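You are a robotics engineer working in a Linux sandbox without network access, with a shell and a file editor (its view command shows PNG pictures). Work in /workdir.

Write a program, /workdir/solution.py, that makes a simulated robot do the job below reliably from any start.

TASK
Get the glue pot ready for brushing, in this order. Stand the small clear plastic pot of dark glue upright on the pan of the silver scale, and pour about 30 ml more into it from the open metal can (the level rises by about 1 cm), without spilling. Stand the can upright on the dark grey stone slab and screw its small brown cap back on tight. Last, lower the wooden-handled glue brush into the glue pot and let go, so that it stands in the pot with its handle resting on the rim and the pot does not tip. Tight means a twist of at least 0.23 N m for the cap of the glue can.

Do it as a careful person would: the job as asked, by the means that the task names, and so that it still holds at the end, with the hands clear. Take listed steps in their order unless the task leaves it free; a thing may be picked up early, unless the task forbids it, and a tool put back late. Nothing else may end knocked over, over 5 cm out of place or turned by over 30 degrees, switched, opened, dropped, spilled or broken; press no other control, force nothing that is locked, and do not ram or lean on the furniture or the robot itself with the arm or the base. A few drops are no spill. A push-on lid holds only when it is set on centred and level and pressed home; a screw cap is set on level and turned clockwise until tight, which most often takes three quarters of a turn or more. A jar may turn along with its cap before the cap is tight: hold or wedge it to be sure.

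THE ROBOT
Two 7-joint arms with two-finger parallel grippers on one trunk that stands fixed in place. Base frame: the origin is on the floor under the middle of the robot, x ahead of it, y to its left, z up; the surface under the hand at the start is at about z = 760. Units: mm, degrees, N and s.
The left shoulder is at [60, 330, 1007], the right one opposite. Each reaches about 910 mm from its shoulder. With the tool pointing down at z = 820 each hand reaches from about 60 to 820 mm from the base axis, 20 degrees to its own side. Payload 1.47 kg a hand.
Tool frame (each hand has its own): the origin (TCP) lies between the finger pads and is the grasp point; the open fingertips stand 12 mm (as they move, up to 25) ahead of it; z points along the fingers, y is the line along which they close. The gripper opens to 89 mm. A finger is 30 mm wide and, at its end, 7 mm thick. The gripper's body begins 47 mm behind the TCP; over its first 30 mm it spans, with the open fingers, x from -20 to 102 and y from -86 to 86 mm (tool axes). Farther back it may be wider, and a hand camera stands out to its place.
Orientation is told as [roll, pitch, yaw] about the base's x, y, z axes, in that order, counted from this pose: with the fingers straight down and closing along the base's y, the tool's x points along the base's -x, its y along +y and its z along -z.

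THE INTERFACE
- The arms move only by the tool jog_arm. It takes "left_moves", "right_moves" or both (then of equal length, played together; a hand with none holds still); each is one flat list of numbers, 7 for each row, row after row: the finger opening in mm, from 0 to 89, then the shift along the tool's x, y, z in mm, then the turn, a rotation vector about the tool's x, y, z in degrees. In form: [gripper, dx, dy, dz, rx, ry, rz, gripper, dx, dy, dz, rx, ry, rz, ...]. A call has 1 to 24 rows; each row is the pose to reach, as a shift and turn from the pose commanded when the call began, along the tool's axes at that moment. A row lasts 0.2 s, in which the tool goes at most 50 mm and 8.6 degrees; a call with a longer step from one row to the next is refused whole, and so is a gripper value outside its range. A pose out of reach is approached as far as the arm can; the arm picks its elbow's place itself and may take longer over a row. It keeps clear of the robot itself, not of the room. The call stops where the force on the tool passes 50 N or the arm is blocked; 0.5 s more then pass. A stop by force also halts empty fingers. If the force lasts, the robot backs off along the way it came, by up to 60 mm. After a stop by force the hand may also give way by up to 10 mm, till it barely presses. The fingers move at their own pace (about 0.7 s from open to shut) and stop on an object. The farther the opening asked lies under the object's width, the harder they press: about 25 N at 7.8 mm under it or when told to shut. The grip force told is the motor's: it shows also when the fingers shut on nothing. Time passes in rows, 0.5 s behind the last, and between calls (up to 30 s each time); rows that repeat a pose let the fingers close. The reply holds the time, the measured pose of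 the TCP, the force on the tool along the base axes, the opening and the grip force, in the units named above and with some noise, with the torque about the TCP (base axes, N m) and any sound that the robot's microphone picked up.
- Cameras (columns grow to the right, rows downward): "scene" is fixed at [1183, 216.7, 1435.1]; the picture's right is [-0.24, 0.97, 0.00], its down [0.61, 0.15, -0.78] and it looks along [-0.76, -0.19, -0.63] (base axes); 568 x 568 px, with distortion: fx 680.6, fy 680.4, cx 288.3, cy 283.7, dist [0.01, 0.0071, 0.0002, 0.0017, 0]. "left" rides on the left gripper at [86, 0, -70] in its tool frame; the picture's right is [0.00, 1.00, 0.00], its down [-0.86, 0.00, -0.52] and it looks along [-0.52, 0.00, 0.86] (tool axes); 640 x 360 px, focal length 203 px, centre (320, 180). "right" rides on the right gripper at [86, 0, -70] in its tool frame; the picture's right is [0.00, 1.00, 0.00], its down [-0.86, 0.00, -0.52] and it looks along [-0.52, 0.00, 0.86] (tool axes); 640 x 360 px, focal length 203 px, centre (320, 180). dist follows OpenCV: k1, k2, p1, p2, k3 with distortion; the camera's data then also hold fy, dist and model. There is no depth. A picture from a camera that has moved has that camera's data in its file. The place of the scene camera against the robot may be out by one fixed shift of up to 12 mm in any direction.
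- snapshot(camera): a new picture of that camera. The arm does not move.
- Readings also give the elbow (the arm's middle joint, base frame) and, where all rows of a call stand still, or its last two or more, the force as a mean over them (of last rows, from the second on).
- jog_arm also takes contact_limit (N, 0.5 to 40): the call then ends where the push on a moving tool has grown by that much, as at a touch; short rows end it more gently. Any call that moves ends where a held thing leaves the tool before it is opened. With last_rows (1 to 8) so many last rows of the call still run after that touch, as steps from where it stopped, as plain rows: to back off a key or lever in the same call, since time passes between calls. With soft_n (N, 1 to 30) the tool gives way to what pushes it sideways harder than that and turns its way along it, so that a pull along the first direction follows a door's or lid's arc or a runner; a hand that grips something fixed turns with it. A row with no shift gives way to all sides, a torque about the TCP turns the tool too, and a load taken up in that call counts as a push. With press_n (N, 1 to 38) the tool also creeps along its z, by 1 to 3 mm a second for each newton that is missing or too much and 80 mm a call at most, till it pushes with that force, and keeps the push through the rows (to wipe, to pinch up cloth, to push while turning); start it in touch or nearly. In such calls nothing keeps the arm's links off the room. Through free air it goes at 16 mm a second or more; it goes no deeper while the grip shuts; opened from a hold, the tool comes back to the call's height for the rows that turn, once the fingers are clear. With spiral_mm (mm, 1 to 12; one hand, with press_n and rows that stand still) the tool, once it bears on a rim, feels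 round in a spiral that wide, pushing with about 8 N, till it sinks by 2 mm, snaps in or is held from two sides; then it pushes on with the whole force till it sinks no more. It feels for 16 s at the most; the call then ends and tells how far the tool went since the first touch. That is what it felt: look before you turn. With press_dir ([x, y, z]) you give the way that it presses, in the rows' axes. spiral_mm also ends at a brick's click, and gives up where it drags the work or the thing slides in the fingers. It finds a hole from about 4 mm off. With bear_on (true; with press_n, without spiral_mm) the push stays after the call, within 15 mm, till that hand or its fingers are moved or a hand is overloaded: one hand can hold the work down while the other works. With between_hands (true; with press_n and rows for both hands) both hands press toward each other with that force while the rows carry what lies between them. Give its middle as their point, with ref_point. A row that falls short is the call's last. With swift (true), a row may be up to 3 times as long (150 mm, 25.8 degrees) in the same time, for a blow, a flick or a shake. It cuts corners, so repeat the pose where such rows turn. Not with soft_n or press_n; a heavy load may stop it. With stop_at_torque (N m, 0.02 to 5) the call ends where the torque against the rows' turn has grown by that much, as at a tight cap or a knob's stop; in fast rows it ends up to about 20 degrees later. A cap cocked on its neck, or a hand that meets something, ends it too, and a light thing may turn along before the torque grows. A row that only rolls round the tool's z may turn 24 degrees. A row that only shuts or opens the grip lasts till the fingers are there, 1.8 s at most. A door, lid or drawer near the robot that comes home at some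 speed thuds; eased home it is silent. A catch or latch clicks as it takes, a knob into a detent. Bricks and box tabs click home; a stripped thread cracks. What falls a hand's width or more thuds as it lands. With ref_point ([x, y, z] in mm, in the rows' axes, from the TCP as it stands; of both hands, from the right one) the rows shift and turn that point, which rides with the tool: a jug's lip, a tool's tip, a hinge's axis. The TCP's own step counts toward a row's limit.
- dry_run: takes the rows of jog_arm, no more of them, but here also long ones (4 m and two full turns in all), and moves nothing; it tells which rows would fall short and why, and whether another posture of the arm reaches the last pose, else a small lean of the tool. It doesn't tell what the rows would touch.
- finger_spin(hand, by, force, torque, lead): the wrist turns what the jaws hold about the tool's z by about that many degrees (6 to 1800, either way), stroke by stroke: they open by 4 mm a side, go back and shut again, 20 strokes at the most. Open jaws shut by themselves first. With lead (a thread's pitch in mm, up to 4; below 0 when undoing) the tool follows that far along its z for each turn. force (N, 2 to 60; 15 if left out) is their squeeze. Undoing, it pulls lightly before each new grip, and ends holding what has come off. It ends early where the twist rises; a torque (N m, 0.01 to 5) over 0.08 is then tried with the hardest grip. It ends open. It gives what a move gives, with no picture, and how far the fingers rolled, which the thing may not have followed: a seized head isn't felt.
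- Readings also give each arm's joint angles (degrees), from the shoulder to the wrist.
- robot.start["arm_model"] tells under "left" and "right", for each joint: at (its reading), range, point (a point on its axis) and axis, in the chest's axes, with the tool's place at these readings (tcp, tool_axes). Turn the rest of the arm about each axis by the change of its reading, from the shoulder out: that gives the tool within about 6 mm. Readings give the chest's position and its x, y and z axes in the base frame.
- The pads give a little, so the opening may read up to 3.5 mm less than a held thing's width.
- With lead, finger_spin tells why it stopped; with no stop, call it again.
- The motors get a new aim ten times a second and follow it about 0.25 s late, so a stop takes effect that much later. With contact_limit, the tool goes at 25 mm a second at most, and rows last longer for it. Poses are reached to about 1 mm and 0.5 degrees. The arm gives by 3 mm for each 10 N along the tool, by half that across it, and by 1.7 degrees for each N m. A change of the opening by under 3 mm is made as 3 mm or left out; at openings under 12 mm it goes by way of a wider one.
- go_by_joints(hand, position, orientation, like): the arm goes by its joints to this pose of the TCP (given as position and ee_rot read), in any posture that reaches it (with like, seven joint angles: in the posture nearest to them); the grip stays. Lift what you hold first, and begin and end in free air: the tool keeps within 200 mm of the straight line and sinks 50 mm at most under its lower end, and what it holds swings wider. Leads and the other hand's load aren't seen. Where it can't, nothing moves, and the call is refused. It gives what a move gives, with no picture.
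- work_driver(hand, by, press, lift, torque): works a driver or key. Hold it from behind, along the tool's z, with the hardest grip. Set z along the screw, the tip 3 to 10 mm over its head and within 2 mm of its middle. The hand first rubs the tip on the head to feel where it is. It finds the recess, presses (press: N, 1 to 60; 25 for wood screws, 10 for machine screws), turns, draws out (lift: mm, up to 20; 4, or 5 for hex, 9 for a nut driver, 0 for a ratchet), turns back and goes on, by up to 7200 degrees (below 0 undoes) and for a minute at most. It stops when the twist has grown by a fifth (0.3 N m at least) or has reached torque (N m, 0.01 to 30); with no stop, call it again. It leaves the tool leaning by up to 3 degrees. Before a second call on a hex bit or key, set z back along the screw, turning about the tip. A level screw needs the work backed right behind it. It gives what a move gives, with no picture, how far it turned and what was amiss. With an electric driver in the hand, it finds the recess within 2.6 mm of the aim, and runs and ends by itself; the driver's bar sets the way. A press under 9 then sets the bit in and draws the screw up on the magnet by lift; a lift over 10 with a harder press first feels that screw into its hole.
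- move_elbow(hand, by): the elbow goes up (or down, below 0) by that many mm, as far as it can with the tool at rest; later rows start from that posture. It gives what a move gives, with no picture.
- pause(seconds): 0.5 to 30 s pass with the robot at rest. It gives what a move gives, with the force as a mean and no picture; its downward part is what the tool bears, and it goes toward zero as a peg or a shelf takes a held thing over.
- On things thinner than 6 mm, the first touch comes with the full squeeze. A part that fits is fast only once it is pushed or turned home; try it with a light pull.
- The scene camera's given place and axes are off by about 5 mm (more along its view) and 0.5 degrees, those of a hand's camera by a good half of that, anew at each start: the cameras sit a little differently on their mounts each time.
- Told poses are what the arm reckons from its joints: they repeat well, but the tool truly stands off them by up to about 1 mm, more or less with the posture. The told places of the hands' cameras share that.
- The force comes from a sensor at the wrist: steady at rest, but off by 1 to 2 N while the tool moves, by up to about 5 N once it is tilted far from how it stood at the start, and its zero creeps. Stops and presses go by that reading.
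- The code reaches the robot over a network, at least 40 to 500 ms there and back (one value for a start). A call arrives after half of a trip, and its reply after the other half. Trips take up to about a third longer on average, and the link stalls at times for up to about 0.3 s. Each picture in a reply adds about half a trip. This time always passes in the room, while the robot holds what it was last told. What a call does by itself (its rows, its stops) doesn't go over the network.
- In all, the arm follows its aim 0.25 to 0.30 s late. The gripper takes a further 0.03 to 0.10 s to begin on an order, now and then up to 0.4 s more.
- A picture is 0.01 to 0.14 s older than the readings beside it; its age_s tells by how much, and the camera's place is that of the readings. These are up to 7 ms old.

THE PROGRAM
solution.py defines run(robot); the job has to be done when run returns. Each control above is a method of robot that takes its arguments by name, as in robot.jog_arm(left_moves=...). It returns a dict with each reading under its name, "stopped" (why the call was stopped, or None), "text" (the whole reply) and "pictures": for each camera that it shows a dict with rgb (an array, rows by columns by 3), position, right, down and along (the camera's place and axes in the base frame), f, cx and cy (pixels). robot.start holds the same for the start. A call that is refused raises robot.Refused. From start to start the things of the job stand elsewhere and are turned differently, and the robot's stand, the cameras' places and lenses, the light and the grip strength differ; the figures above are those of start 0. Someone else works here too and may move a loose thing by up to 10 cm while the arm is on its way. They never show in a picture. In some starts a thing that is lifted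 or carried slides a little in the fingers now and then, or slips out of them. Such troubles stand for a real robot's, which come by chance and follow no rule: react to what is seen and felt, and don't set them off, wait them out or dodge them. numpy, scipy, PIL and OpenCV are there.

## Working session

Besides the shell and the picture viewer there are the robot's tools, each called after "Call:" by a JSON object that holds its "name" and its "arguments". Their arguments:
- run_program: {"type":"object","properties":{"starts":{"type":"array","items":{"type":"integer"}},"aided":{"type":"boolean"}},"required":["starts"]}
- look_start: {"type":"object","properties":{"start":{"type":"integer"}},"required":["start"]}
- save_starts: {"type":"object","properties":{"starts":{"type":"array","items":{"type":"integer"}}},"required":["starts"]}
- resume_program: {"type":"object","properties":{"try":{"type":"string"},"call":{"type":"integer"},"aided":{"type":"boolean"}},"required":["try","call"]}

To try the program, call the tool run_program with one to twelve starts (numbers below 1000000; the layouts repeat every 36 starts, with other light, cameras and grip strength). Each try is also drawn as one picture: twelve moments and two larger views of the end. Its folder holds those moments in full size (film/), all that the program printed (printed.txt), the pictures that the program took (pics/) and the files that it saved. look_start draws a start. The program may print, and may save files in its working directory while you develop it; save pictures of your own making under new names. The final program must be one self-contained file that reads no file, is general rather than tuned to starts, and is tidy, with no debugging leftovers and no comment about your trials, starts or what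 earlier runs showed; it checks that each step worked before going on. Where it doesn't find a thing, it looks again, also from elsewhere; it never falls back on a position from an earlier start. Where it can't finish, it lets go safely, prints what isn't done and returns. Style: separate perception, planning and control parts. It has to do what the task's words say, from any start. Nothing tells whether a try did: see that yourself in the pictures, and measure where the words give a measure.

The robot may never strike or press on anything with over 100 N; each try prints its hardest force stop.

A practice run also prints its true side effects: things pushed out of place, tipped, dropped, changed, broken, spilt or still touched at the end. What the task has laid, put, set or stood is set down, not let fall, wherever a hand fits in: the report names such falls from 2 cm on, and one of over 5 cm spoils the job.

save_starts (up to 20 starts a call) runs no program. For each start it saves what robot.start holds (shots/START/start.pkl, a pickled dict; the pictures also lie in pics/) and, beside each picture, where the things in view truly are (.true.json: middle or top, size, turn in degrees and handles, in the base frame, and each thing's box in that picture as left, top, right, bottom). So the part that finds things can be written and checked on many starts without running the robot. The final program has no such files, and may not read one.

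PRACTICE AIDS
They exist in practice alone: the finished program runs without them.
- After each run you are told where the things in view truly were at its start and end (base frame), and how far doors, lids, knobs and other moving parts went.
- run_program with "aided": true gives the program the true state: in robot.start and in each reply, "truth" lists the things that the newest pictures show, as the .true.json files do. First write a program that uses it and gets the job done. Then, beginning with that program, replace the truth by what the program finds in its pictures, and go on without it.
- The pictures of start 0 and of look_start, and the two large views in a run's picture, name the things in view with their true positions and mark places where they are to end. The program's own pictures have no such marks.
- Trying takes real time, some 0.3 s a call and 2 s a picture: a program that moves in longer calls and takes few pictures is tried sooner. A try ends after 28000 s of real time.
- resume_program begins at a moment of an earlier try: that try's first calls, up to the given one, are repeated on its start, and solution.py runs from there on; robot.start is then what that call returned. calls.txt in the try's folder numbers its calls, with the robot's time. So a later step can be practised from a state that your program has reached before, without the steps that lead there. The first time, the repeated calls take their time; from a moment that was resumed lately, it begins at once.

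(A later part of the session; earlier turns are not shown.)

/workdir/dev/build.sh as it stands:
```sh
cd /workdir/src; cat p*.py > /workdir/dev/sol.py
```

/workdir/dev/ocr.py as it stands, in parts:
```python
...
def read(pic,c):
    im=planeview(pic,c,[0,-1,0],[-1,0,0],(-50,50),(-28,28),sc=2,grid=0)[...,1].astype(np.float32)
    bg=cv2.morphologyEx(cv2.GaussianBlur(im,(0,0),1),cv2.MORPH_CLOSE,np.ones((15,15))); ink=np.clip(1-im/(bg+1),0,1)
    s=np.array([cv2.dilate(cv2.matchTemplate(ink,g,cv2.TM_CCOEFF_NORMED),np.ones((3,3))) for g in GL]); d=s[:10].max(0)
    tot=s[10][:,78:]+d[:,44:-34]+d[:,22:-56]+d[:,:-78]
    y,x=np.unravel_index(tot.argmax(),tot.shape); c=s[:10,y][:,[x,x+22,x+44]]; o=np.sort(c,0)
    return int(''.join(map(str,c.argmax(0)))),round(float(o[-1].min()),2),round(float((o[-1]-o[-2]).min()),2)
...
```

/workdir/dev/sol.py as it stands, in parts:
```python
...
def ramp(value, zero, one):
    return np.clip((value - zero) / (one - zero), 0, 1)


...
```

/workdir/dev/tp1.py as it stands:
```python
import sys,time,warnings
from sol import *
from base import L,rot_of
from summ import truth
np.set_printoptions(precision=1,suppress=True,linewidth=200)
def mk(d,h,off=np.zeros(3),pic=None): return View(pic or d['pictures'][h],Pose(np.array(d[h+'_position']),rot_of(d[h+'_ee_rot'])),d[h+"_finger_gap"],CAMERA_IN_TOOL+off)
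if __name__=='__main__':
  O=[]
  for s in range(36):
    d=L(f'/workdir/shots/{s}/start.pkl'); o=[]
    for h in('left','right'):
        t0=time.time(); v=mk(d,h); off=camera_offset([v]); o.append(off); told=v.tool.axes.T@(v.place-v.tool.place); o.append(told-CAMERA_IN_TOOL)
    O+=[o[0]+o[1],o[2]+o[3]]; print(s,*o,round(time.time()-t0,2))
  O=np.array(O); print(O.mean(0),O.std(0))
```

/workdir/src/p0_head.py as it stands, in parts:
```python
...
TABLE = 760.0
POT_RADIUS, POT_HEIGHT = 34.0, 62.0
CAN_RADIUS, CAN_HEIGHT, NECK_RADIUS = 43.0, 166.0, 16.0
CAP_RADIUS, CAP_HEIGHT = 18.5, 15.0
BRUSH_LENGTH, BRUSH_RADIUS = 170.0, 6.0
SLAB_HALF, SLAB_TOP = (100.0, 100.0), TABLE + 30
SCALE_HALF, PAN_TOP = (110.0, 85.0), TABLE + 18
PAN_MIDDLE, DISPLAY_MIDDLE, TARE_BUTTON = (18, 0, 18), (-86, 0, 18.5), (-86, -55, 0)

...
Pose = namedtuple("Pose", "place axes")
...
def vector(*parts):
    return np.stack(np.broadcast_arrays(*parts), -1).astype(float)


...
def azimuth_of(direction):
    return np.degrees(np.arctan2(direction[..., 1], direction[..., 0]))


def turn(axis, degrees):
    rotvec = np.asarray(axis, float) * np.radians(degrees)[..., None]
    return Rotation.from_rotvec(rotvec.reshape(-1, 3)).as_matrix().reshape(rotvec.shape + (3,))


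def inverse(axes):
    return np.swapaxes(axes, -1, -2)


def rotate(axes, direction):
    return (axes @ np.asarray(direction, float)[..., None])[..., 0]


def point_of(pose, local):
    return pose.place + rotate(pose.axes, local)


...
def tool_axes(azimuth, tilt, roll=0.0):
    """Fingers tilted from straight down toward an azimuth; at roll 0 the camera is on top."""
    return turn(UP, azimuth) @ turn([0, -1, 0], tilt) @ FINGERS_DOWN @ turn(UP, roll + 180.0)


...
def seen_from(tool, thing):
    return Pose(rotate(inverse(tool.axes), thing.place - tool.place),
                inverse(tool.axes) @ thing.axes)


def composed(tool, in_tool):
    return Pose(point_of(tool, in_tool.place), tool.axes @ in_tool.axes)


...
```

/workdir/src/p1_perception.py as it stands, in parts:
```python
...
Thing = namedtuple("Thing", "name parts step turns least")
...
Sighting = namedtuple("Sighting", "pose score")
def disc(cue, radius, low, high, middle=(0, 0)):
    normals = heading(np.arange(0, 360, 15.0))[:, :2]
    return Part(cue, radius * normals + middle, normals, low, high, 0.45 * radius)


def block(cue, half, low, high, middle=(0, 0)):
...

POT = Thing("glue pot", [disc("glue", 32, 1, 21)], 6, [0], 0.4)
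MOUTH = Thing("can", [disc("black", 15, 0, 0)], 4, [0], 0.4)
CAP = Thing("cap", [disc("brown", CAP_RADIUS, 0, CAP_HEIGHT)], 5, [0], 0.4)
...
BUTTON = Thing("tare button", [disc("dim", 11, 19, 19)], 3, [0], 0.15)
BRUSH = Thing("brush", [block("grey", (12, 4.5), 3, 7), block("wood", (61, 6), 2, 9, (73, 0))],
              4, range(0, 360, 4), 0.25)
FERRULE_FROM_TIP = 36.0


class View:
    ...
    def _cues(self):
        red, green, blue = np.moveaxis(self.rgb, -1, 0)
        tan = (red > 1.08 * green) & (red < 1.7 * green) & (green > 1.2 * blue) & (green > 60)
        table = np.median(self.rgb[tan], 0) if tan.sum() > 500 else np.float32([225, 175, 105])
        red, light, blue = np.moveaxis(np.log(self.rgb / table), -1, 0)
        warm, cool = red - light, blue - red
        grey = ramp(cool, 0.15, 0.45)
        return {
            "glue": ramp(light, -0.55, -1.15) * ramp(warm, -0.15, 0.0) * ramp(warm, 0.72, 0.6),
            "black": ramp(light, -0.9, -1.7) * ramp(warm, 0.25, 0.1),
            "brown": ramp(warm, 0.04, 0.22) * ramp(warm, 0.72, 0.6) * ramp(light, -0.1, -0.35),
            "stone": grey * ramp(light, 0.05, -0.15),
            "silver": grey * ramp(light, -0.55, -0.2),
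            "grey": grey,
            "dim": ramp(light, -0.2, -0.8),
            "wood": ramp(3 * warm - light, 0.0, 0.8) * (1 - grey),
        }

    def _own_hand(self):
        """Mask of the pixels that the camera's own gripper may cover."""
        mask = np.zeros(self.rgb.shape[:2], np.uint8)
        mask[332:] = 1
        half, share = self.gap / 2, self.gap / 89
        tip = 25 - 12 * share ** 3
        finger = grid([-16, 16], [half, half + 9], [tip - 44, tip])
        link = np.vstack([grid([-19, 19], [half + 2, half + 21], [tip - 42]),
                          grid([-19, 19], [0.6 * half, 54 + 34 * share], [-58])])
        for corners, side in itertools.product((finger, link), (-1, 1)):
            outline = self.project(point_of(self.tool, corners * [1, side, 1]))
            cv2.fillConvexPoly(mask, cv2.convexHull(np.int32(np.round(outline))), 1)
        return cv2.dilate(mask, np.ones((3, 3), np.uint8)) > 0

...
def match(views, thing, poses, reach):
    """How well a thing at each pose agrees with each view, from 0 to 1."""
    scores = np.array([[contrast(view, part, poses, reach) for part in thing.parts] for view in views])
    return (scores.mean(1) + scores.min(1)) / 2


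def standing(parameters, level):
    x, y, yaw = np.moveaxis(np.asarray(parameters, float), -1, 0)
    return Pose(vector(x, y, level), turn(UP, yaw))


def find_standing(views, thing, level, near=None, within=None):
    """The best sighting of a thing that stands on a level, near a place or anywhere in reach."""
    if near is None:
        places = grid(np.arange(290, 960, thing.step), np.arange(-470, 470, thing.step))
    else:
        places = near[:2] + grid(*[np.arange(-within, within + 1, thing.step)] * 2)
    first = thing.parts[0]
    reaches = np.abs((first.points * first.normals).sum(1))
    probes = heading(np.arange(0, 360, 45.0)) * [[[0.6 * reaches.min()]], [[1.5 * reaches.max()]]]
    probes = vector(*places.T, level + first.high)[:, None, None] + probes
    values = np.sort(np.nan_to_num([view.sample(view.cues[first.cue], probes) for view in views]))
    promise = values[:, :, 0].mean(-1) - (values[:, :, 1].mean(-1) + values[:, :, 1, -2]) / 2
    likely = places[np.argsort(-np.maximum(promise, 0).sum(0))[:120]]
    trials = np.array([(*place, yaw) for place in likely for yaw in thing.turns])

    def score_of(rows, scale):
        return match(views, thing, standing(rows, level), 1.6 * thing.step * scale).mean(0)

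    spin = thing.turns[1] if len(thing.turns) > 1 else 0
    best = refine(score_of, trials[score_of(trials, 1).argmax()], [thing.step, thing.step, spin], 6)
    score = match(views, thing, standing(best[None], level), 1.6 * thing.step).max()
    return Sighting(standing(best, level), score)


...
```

View /workdir/view/g.png

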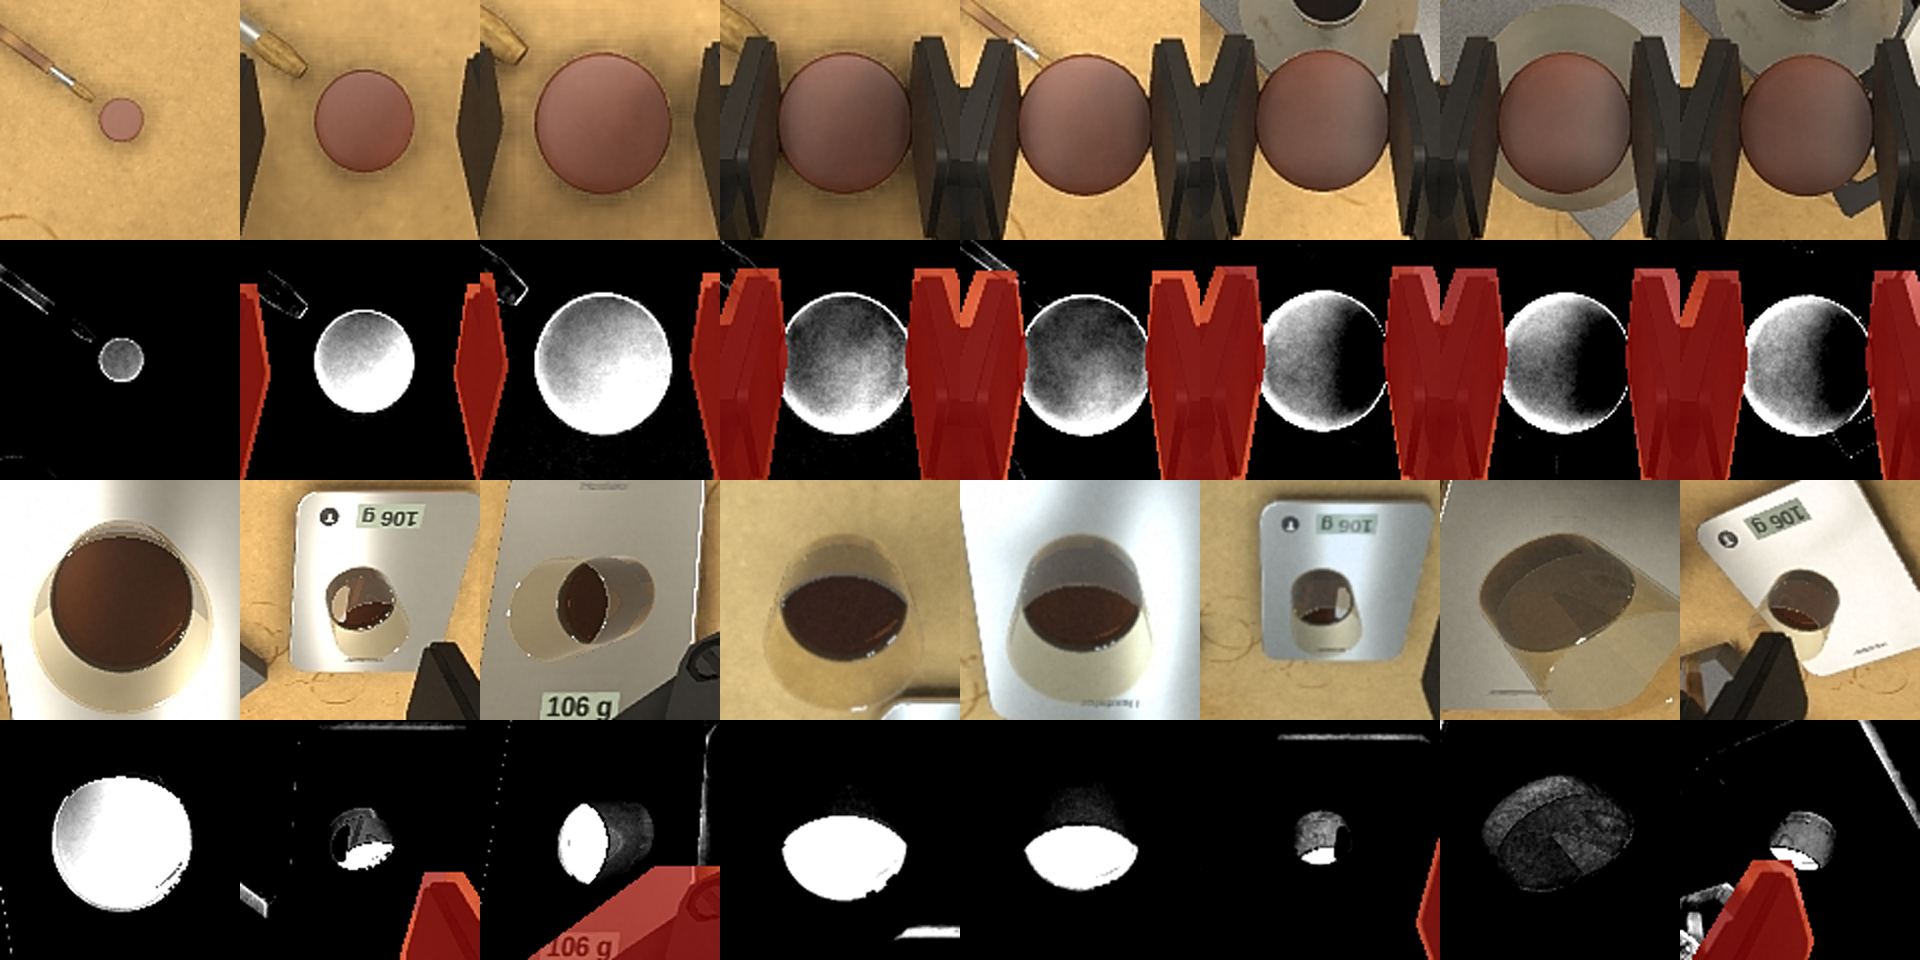

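```bash
cd /workdir/src; python - <<'EOF'
s=open('p1_perception.py').read()
a=s.index('        warm, cool = red'); b=s.index('    def _own_hand')
s=s[:a]+'''        cool = blue - red
        redness = red - light + 0.33 * cool  # nil for the table, for grey and for any blend of them
        grey, not_scarlet = ramp(cool, 0.15, 0.45), ramp(redness, 0.46, 0.38)
        return {
            "glue": ramp(light, -0.25, -0.85) * ramp(cool, 0.55, 0.35) * not_scarlet,
            "black": ramp(light, -0.9, -1.7) * ramp(redness, 0.25, 0.15),
            "brown": ramp(redness, 0.025, 0.12) * not_scarlet,
            "stone": grey * ramp(light, 0.05, -0.15),
            "silver": grey * ramp(light, -0.65, -0.3),
            "grey": grey,
            "dim": ramp(light, -0.2, -0.8),
            "wood": ramp(3 * redness - light, 0.0, 0.8) * (1 - grey),
        }

'''+s[b:]
open('p1_perception.py','w').write(s)
EOF
sh ../dev/build.sh; cd ../dev; python tp8.py >/dev/null; python tp7.py | grep -v 'centre err'; python tp3.py lr
```

```text
010_start0 pot1 glue pot [ 0.8 -0.2] 0.87
007_start1 pot1 glue pot [0.9 0.8] 0.75
010_start0 pot7 glue pot [ 0.9 -0.3] 0.95
007_start1 pot7 glue pot [-2.   0.1] 0.68
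010_start0 pot9 glue pot [ 1.  -1.2] 0.79
007_start1 pot9 glue pot [-1.4  2. ] 0.72
010_start0 can1 can [ 1.5 -0.9] 0.96
007_start1 can1 can [1.3 0.4] 0.96
010_start0 can2 can [-2.3 -0.3] 0.85
007_start1 can2 can [-1.7  0.3] 0.69
010_start0 can3 can [-1.8  0.1] 0.79
007_start1 can3 can [-3.  -0.2] 0.71
010_start0 slab3 can [ 0.6 -0.5] 0.94
010_start0 on0 can [ 1.6 -0.9] 0.9
010_start0 on0 glue pot [ 3.  -0.1] 0.77
010_start0 cap0 cap [ 0.9 -1. ] 1.0
010_start0 cap1 cap [ 0.1 -1.2] 1.0
010_start0 cap2 cap [ 0.3 -1.2] 1.0
cap3 moved [-4.5 -0.3  3.9] err [-0.7 -0.4 -6.6] 0.9
cap4 moved [-5.9 -0.1  6.4] err [-1.  -0.4 -8.6] 0.83
on0 moved [-2.7 -0.3  4.2] err [ 1.7 -0.2 -4.4] 0.83
on1 moved [-7.9 -0.1  5.8] err [-1.4 -0.8 -9.4] 0.81
008_start0 [113, 115, 118, 121, 124, 130, 132, 132, 132, 132, 132, 132, 132, 132, 132, 132, 132, 132, 132, 132, 132, 132, 133, 133] [-4.6 -0.4  0. ] 0.6782853356723128 0.27451875000000003 [  1.8   1.4 -31. ] 0.7496734460194906
007_start1 [106, 106, 106, 106, 106, 106, 106, 106, 106, 106, 130, 305, 376, 411, 425, 285, 444, 454, 461, 406, 441, 106, 106, 106, 106, 106, 106] [ 109.1 -105.7    0. ] 0.340895156065623 -44.55825624999999 [  1.5  -0.2 -31. ] 0.5995870431264242
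009_start0 [113, 114, 116, 121, 121, 126, 126, 134, 138, 143, 153, 163, 163] [-1.8 -5.3  0. ] 0.6543905981655779 -3.4462312500000016 [ 12.7  10.5 -31. ] 0.5458765824635824
 0   pot   1.3, -1.0 0.91| can   0.3, -0.8 0.96| cap   1.8, -1.3 0.99| slab   0.5, -1.6,  -0 0.96| cale   0.8, -2.3,  -0 0.99| rush   0.0, -0.6,   0 0.54| 1.6
 1   pot   0.0,  0.8 0.92|*can  83.1,-123.8 0.59| cap   0.1,  0.4 0.93| slab  -2.6, -0.4,   0 0.88| cale  -2.6, -0.8,  -0 0.98| rush  -2.0,  1.6,   1 0.42| 1.5
 2   pot   1.3,  0.8 0.92| can   0.5,  1.6 0.83| cap   1.8,  0.3 0.97| slab   1.9,  0.8,   1 0.97| cale   1.3, -0.1,   0 1.00| rush   1.1,  0.6,   2 0.54| 1.4
 3   pot   4.6,  3.7 0.92| can   2.5,  0.7 0.89| cap   1.2,  2.8 0.80| slab  -6.8, -5.1,   0 0.75| cale  -4.9,  2.4,  -0 0.96| rush  -5.9,  5.1,   2 0.47| 1.5
 4   pot  -1.2,  0.8 0.95| can  -0.8,  0.7 0.86| cap   0.4,  0.5 0.99| slab  -3.9,  0.9,   1 0.98| cale  -2.7, -0.8,   0 0.99| rush  -0.1,  0.9,   1 0.53| 1.6
 5   pot   2.3,  2.8 0.88| can   1.9,  2.8 0.86| cap   3.9,  1.5 0.88| slab   3.4,  1.6,   0 0.81| cale   3.4,  2.5,  -0 0.99| rush   0.1,  2.6,   1 0.52| 1.4
 6   pot   2.8, -0.2 0.87| can   0.5, -0.0 0.91| cap   2.9, -0.1 0.97| slab   0.6, -1.3,  -0 0.98| cale   3.3, -1.2,  -0 1.00| rush  -1.6, -0.3,   1 0.49| 1.5
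 7   pot   1.8, -1.6 0.83| can  -1.5, -1.2 0.71| cap   0.6, -1.5 0.94| slab  -2.3, -3.0,  -1 0.97| cale   1.2, -4.8,  -0 0.99| rush  -0.1, -2.2,   1 0.50| 1.3
 8   pot  -0.3, -2.0 0.91|*can  98.5,-159.5 0.62| cap   2.2, -2.5 0.85| slab  -0.3, -2.2,   0 0.86| cale  -1.7, -3.1,  -0 0.99| rush   0.9, -2.8,   2 0.46| 1.4
 9   pot   2.1,  3.5 0.92| can  -0.9,  1.5 0.81| cap   0.9,  2.6 0.92| slab   1.4,  0.1,   1 0.88| cale   1.1,  3.1,  -0 0.98| rush   1.7,  2.8,   1 0.49| 1.5
10   pot   1.3, -0.3 0.91| can  -1.8,  0.5 0.80| cap  -0.4,  0.6 0.85| slab  -2.5, -1.3,  -2 0.82| cale   0.0, -0.1,  -0 0.98|*rush -241.2,-267.4,  85 0.32| 1.5
11   pot   1.1, -2.1 0.92| can  -2.0, -1.0 0.83| cap   2.0, -3.0 0.78| slab   0.6, -2.7,  -0 0.94| cale   0.2, -3.9,  -0 0.99| rush  -1.7, -1.9,   2 0.45| 1.3
12   pot   0.0,  0.4 0.90| can   0.7,  1.0 0.80| cap   0.9, -0.4 0.95|*slab -17.3, -1.2,   1 0.75| cale  -2.2, -1.0,   0 1.00| rush  -0.4,  0.0,   0 0.54| 1.4
13   pot  -0.4,  0.0 0.89| can   0.1, -1.1 0.88| cap  -1.3, -0.9 0.97| slab  -5.9, -1.4,  -0 0.85| cale  -1.2, -1.3,  -0 1.00| rush  -3.6,  0.6,   1 0.51| 1.3
14   pot   2.4,  0.0 0.86| can   1.9,  1.4 0.82| cap   5.0, -1.3 0.91| slab   4.2,  0.6,   0 0.81| cale   2.7, -0.8,   0 0.99| rush   4.8, -0.8,   1 0.54| 1.3
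15   pot   1.4, -0.7 0.92| can   1.0,  0.3 0.82| cap   2.3, -1.0 0.99| slab   2.1, -1.2,   0 0.96| cale   0.2, -1.0,   0 0.99| rush   1.6, -0.9,   1 0.45| 1.4
16   pot   0.2, -0.1 0.87| can  -0.1,  0.0 0.76| cap   2.5, -0.8 0.94| slab  -0.1,  1.6,   1 0.91| cale  -1.4, -0.3,   0 0.99| rush   1.3, -0.7,   0 0.45| 1.3
17   pot   0.5, -2.8 0.90| can  -1.1, -1.5 0.83| cap   1.6, -2.2 0.94| slab  -0.7, -4.6,   0 0.82| cale   3.1, -1.8,  -0 1.00| rush   0.0, -2.1,   1 0.50| 1.3
18   pot  -2.1, -2.5 0.70| can   0.3,  2.2 0.84| cap   0.5, -1.2 0.95| slab  -2.6, -0.1,   1 0.86| cale  -3.0,  1.2,   0 1.00| rush  -0.4,  0.6,   2 0.44| 1.5
19   pot   2.9,  0.5 0.89| can   2.3,  1.1 0.84| cap   3.4,  0.8 0.96| slab   7.2,  0.3,  -0 0.86| cale   3.4,  0.1,   0 1.00| rush   3.1,  0.6,  -0 0.53| 1.3
20   pot   2.6,  0.6 0.90| can   2.0,  0.1 0.89| cap   3.3, -0.5 0.93| slab  -1.7,  0.4,   1 0.98| cale  -1.4,  0.3,   0 0.97| rush   1.8, -0.5,   1 0.46| 1.4
21   pot  -1.0, -0.9 0.81| can  -2.2,  1.0 0.77| cap  -0.2, -0.3 0.98| slab  -2.7,  0.8,  -0 0.97| cale  -3.5, -2.7,  -0 1.00| rush  -1.0, -0.6,   1 0.51| 1.6
22   pot   2.2, -0.9 0.85| can  -0.2, -0.2 0.85| cap   3.5, -1.3 0.94| slab   2.8,  1.2,  -0 0.97| cale   1.9, -1.4,   0 0.98| rush   2.4, -2.1,   3 0.43| 1.3
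23   pot   2.2, -1.1 0.90| can   2.0, -1.2 0.68| cap   4.4, -1.2 0.93| slab   5.9,  1.0,  -0 0.89| cale   0.9,  0.3,   0 1.00| rush   2.2,  0.6,   3 0.51| 1.5
24   pot  -0.2, -1.5 0.82| can  -0.8, -0.9 0.78| cap   1.0, -0.9 0.97| slab  -5.0,  0.1,  -0 0.92| cale  -0.7, -0.8,  -0 0.99| rush  -1.6,  0.3,   1 0.46| 1.6
25   pot   0.7, -0.5 0.93| can  -0.9,  0.4 0.84| cap   1.3, -0.6 0.90| slab  -1.7, -0.2,   1 0.97| cale  -0.1, -2.1,  -1 1.00| rush  -0.8, -0.5,   1 0.48| 1.6
26   pot   0.3,  1.5 0.89| can   0.1,  2.4 0.93| cap   1.2,  0.2 0.78| slab  -0.9,  0.6,  -1 0.93| cale  -0.1,  1.0,  -1 0.95| rush   1.9,  1.9,   1 0.41| 1.4
27   pot   2.3, -0.8 0.92| can   0.0,  0.9 0.72| cap   2.7, -1.8 0.89| slab  -0.6, -0.9,   0 0.81| cale   1.3, -1.6,  -0 0.97| rush   1.0, -0.9,   1 0.46| 1.4
28   pot   1.1,  0.2 0.92| can  -0.9,  1.4 0.84| cap   1.8, -0.2 0.95| slab   1.4, -0.3,  -0 0.95| cale   1.5, -0.9,  -0 1.00| rush   0.6,  0.6,   1 0.48| 1.4
29   pot  -0.2,  0.2 0.89| can  -1.2,  1.4 0.77| cap   0.2,  0.6 0.96| slab  -3.2,  0.1,  -1 0.97| cale  -1.3, -0.4,  -0 1.00| rush  -0.2,  0.6,   1 0.46| 1.4
30   pot   0.3,  2.1 0.93| can   0.4,  1.4 0.93| cap   0.5,  1.4 0.95| slab  -4.0, -1.6,  -0 0.93| cale  -0.0, -1.5,  -0 0.98| rush  -1.8,  0.0,   2 0.37| 1.4
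31   pot   1.0, -0.4 0.90| can  -0.4,  0.5 0.81| cap   2.1, -0.9 0.97| slab   1.3,  1.1,   0 0.93| cale  -0.0, -0.8,   0 0.99| rush   3.2,  0.4,   2 0.51| 1.3
32   pot   0.4, -0.4 0.89|*can 325.1,117.2 0.42| cap   0.5, -1.6 0.94| slab  -0.1, -1.0,   0 0.89| cale   0.1, -0.2,  -0 0.99| rush  -0.7, -1.3,   1 0.53| 1.4
33   pot   2.0, -0.1 0.89| can   0.3,  0.7 0.89| cap   2.7, -0.3 0.93| slab  -0.2, -0.7,  -1 0.93| cale   0.3, -0.7,   0 0.99| rush   1.6, -0.5,   1 0.52| 1.4
34   pot  -0.9, -0.9 0.90|*can 145.5,-138.0 0.61| cap  -0.3, -0.2 0.97| slab  -4.6, -0.8,   1 0.93| cale  -3.0, -2.4,  -0 0.99| rush  -0.3, -0.1,   2 0.54| 2.0
35   pot   2.1,  1.1 0.88| can   1.4,  0.1 0.85| cap   3.4,  1.5 0.99| slab   3.3,  1.8,   0 0.95| cale   2.3,  1.1,   0 1.00| rush   1.5,  1.3,   1 0.53| 2.2
```

View /workdir/view/g.png

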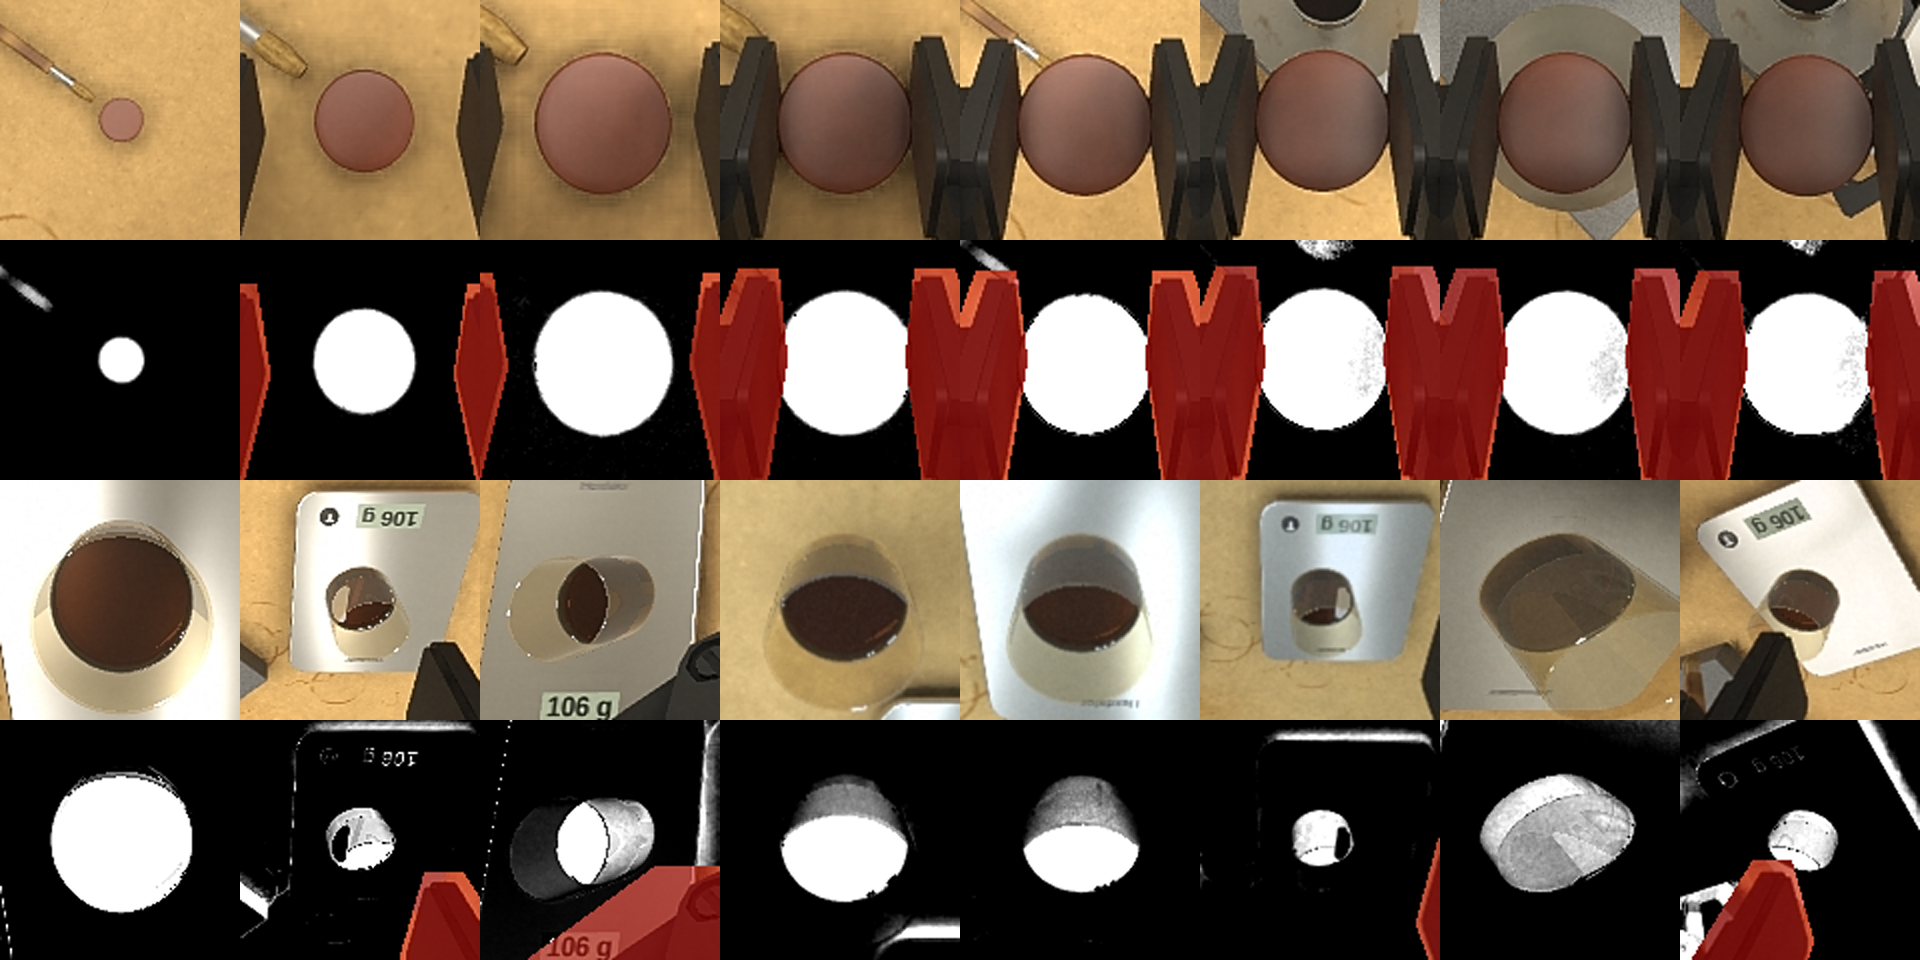

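```bash
cd /workdir/src; python - <<'EOF'
s=open('p1_perception.py').read()
s=s.replace('disc("glue", 32, 1, 21)','disc("glue", 32, 2, 23)')
s=s.replace('''    score = match(views, thing, standing(best[None], level), 1.6 * thing.step).max()
    return Sighting(standing(best, level), score)''','''    scores = match(views, thing, standing(best[None], level), 1.6 * thing.step)[:, 0]
    return Sighting(standing(best, level), np.sort(scores)[-2:].mean())''')
s+='''Obstacle = namedtuple("Obstacle", "pose half radius top")
"""An upright box with rounded corners, from the floor to its top."""


class Bench:
    """Where the things of the job were last seen. A thing's origin is the middle of its foot."""

    def __init__(self):
        self.pot = self.can = self.scale = self.slab = self.brush = None

    @property
    def pan(self):
        return Pose(point_of(self.scale, PAN_MIDDLE), self.scale.axes)

    def level_at(self, place):
        for pose, half, top in ((self.scale, SCALE_HALF, PAN_TOP), (self.slab, SLAB_HALF, SLAB_TOP)):
            if pose is not None and rests_within(place, pose, half):
                return top
        return TABLE

    def obstacles(self, *without):
        shapes = {"pot": ((0, 0), POT_RADIUS, POT_HEIGHT), "can": ((0, 0), CAN_RADIUS, CAN_HEIGHT + 4),
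                  "scale": (SCALE_HALF, 0, PAN_TOP - TABLE), "slab": (SLAB_HALF, 0, SLAB_TOP - TABLE),
                  "brush": ((BRUSH_LENGTH / 2, 0), BRUSH_RADIUS, 2 * BRUSH_RADIUS)}
        poses = {name: getattr(self, name) for name in shapes if name not in without}
        return [Obstacle(pose, *shapes[name][:2], pose.place[2] + shapes[name][2])
                for name, pose in poses.items() if pose is not None]


def rests_within(place, pose, half, margin=0.0):
    local = rotate(inverse(pose.axes), place - pose.place)
    return bool(np.all(np.abs(local[:2]) <= np.array(half) - margin))


'''
s=s.replace('''MOUTH = Thing("can", [disc("black", 15, 0, 0)], 4, [0], 0.4)''','''CAN = Thing("can", [disc("black", 15, CAN_HEIGHT, CAN_HEIGHT)], 4, [0], 0.4)''')
s=s.replace('''BRUSH = Thing("brush", [block("grey", (12, 4.5), 3, 7), block("wood", (61, 6), 2, 9, (73, 0))],
              4, range(0, 360, 4), 0.25)
FERRULE_FROM_TIP = 36.0
''','''BRUSH = Thing("brush", [block("grey", (12, 4.5), 3, 7), block("wood", (61, 6), 2, 9, (73, 0))],
              4, range(0, 360, 4), 0.25)
''')
s=s.replace('''"brush": ((BRUSH_LENGTH / 2, 0), BRUSH_RADIUS, 2 * BRUSH_RADIUS)}''','''"brush": ((-BRUSH_TIP[0], 0), BRUSH_RADIUS - 2, 2 * BRUSH_RADIUS)}''')
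open('p1_perception.py','w').write(s)
s=open('p0_head.py').read()
s=s.replace('''BRUSH_LENGTH, BRUSH_RADIUS = 170.0, 6.0
''','''BRUSH_LENGTH, BRUSH_RADIUS = 170.0, 6.0
BRUSH_TIP = np.array([-36.0, 0.0, 5.5])  # from the table under the ferrule, x toward the handle
''').replace('''SCALE_HALF, PAN_TOP = (110.0, 85.0), TABLE + 18
''','''SCALE_HALF, PAN_HALF, PAN_TOP = (110.0, 85.0), (70.0, 70.0), TABLE + 18
''')
open('p0_head.py','w').write(s)
EOF
cat > p2_planning.py <<'EOF'
# ======================================================================================
# Planning
# ======================================================================================

FREE_HEIGHT = TABLE + 290  # a tool up here is over everything on the table
TRIALS = 1500
RANDOM = np.random.default_rng(0)

# How each thing sits in the tool when it has just been taken.
POT_GRASP = seen_from(Pose(vector(0, 0, 42), tool_axes(0, 0, 180)), Pose(np.zeros(3), np.eye(3)))
CAN_GRASP = seen_from(Pose(vector(-5, 0, 80), tool_axes(0, 75)), Pose(np.zeros(3), np.eye(3)))
CAN_BRACE = seen_from(Pose(vector(-7, 0, 55), tool_axes(0, 82)), Pose(np.zeros(3), np.eye(3)))
BRUSH_GRASP = seen_from(Pose(vector(78, 0, 26.5), tool_axes(0, 0)), Pose(np.zeros(3), np.eye(3)))

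Route = namedtuple("Route", "pick way postures")
"""The chosen alternative's index, its poses, and the arm's joints at each of them."""


class Setback(Exception):
    """A step went wrong in a way that another go may put right."""


class Arm:
    """The kinematics and bulk of one arm, for many postures at a time."""

    def __init__(self, model, chest):
        self.zero = np.array(model["at"])
        self.low, self.high = np.array(model["range"]).T
        self.points = point_of(chest, np.array(model["point"]))
        axes = rotate(chest.axes, np.array(model["axis"]))
        self.axes = axes / np.linalg.norm(axes, axis=1, keepdims=True)
        self.crosses = np.array([np.cross(np.eye(3), axis) for axis in self.axes])
        tool = Rotation.from_matrix(np.transpose(model["tool_axes"])).as_matrix()
        self.tool = composed(chest, Pose(np.array(model["tcp"]), tool))

    def bearing(self, place):
        return azimuth_of(place - self.points[0])

    def forward(self, joints):
        """The tool's poses, and each joint's point and axis."""
        angles = np.radians(joints - self.zero).T[..., None, None]
        axes, shift = np.broadcast_to(np.eye(3), (len(joints), 3, 3)), 0.0
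        points, directions = [], []
        for point, axis, cross, angle in zip(self.points, self.axes, self.crosses, angles):
            points.append(axes @ point + shift)
            directions.append(axes @ axis)
            axes = axes @ (np.eye(3) + np.sin(angle) * cross + (1 - np.cos(angle)) * (cross @ cross))
            shift = points[-1] - axes @ point
        return composed(Pose(shift, axes), self.tool), np.stack(points, 1), np.stack(directions, 1)

    def solve(self, goal, joints, rounds):
        """Joints that reach the goal poses with least motion, and by how much they miss."""
        for remaining in range(rounds, -1, -1):
            tool, points, directions = self.forward(joints)
            twist = Rotation.from_matrix(goal.axes @ inverse(tool.axes), assume_valid=True).as_rotvec()
            error = np.hstack([goal.place - tool.place, 200 * twist])
            if not remaining:
                return joints, np.linalg.norm(error, axis=1)
            rates = np.dstack([np.cross(directions, tool.place[:, None] - points), 200 * directions])
            damped = inverse(rates) @ rates + 100 * np.eye(6)
            change = np.degrees(rates @ np.linalg.solve(damped, error[..., None]))[..., 0]
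            change *= np.minimum(1, 25 / (np.abs(change).max(1, keepdims=True) + 1e-9))
            joints = np.clip(joints + change, self.low, self.high)

    def spheres(self, joints, gap, load=()):
        """Centres and radii of balls that cover hand, load and forearm; the elbow comes last."""
        half, share = gap / 2, gap / 89
        fingers = [(x, half + 4, 18 - 12 * share ** 3, 7) for x in (-8, 8)]
        fingers += [(0, half + 9, -25, 16), (0, 42 + 34 * share, -45 - 25 * share ** 2, 13),
                    (0, 27, -72, 27), (0, 20, -105, 33)]
        hand = np.array([(x, side * y, z, radius) for x, y, z, radius in fingers for side in (-1, 1)]
                        + [(-42, 0, -102, 23), (93, 0, -87, 21), (0, 0, -140, 46), (0, 0, -185, 45)]
                        + list(load))
        tool, points, directions = self.forward(joints)
        elbow, wrist = points[:, 3], points[:, 4]
        forearm = directions[:, 4] * ((elbow - wrist) * directions[:, 4]).sum(1, keepdims=True)
        links = [wrist + side * 35 * directions[:, 5] for side in (-1, 1)]
        links += [wrist + share * forearm for share in (0.25, 0.5, 0.75)] + [elbow]
        centres = np.hstack([tool.place[:, None] + hand[:, :3] @ inverse(tool.axes), np.stack(links, 1)])
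        return centres, np.r_[hand[:, 3], 48, 48, 52, 52, 52, 85]


def roominess(centres, radii, obstacles, other_arm):
    """How much room each posture leaves; the slim parts of the hand need less than the links."""
    bulky = radii >= 45
    room = np.where(bulky, centres[..., 2] - TABLE, np.inf)
    for pose, half, radius, top in obstacles:
        beside = np.abs((centres - pose.place) @ pose.axes[:, :2]) - half
        beside = np.linalg.norm(np.maximum(beside, 0), axis=-1) + np.minimum(beside.max(-1), 0) - radius
        above = centres[..., 2] - top
        outside = np.hypot(np.maximum(beside, 0), np.maximum(above, 0))
        room = np.minimum(room, outside + np.minimum(np.maximum(beside, above), 0))
    others, other_radii = other_arm
    apart = (centres ** 2).sum(-1)[..., None] + (others ** 2).sum(-1) - 2 * centres @ others.T
    room = np.minimum(room, (np.sqrt(np.abs(apart)) - other_radii).min(-1) - 15) - radii
    return np.where(bulky, room, 20 + 2 * room).min(-1)


def best_route(arm, joints, way, cost, obstacles, other_arm, gap=89.0, load=(), regroup=True):
    """Picks, among alternative ways, the one that the arm can follow with most room to spare.

    With regroup the arm may reach the first pose by its joints, in any posture; else it jogs there.
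    """
    cost = np.broadcast_to(cost, TRIALS)
    way = [Pose(np.broadcast_to(place, (TRIALS, 3)), np.broadcast_to(axes, (TRIALS, 3, 3)))
           for place, axes in way]

    def ease(postures, carried):
        centres, radii = arm.spheres(postures, gap, carried)
        margin = np.minimum(postures - arm.low, arm.high - postures).min(1)
        sagging = np.maximum(arm.points[0, 2] + 15 - centres[:, -1, 2], 0)
        room = roominess(centres, radii, obstacles, other_arm)
        return np.minimum(np.minimum(room, 2 * margin), 50) - sagging

    alive, trail = np.arange(TRIALS), []
    postures, merit, strain = np.tile(joints, (TRIALS, 1)), np.full(TRIALS, 50.0), cost.copy()
    if regroup:
        spread = RANDOM.uniform(0, 1.5, (TRIALS, 1)).clip(0, 1)
        postures = postures + spread * (0.9 * RANDOM.uniform(arm.low, arm.high, (TRIALS, 7)) - postures)
        postures, miss = arm.solve(way.pop(0), postures, 30)
        merit = np.min([ease(joints + share * (postures - joints), ()) for share in np.linspace(0.2, 1, 7)], 0)
        strain += 100 * np.maximum(miss - 1, 0) + 0.02 * np.abs(postures - joints).max(1)
        trail.append(postures)
    for goal in way:
        keep = np.argsort(strain - merit)[:max(2 * len(alive) // 3, 250)]
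        alive, postures, merit, strain = alive[keep], postures[keep], merit[keep], strain[keep]
        trail = [past[keep] for past in trail]
        begin = arm.forward(postures)[0]
        shift = goal.place[alive] - begin.place
        twist = Rotation.from_matrix(inverse(begin.axes) @ goal.axes[alive]).as_rotvec(degrees=True)
        steps = int(np.median(np.maximum(np.linalg.norm(shift, axis=1) / 45, np.linalg.norm(twist, axis=1) / 10))) + 1
        for share in np.arange(1, steps + 1) / steps:
            before = postures
            postures, miss = arm.solve(Pose(begin.place + share * shift, begin.axes @ turn(twist, share)), before, 3)
            jerk = np.maximum(np.abs(postures - before).max(1) - 10, 0)
            merit = np.minimum(merit, ease(postures, load) - 2 * jerk - 100 * np.maximum(miss - 1, 0))
        trail.append(postures)
    best = np.argmax(merit - strain)
    return alive[best], [past[best] for past in trail], merit[best], strain[best]


EOF
python - <<'EOF'
import inspect,scipy
from scipy.spatial.transform import Rotation
print(scipy.__version__, Rotation.from_matrix.__doc__[:200]); 
import numpy as np,time
M=Rotation.random(1500).as_matrix(); t=time.time(); Rotation.from_matrix(M).as_rotvec(); print(time.time()-t)
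EOF
```

```text
1.16.1 Rotation.from_matrix(cls, matrix)

Initialize from rotation matrix.

Rotations in 3 dimensions can be represented with 3 x 3 orthogonal
matrices [1]_. If the input is not orthogonal, an approximation 
0.0022344589233398438
```

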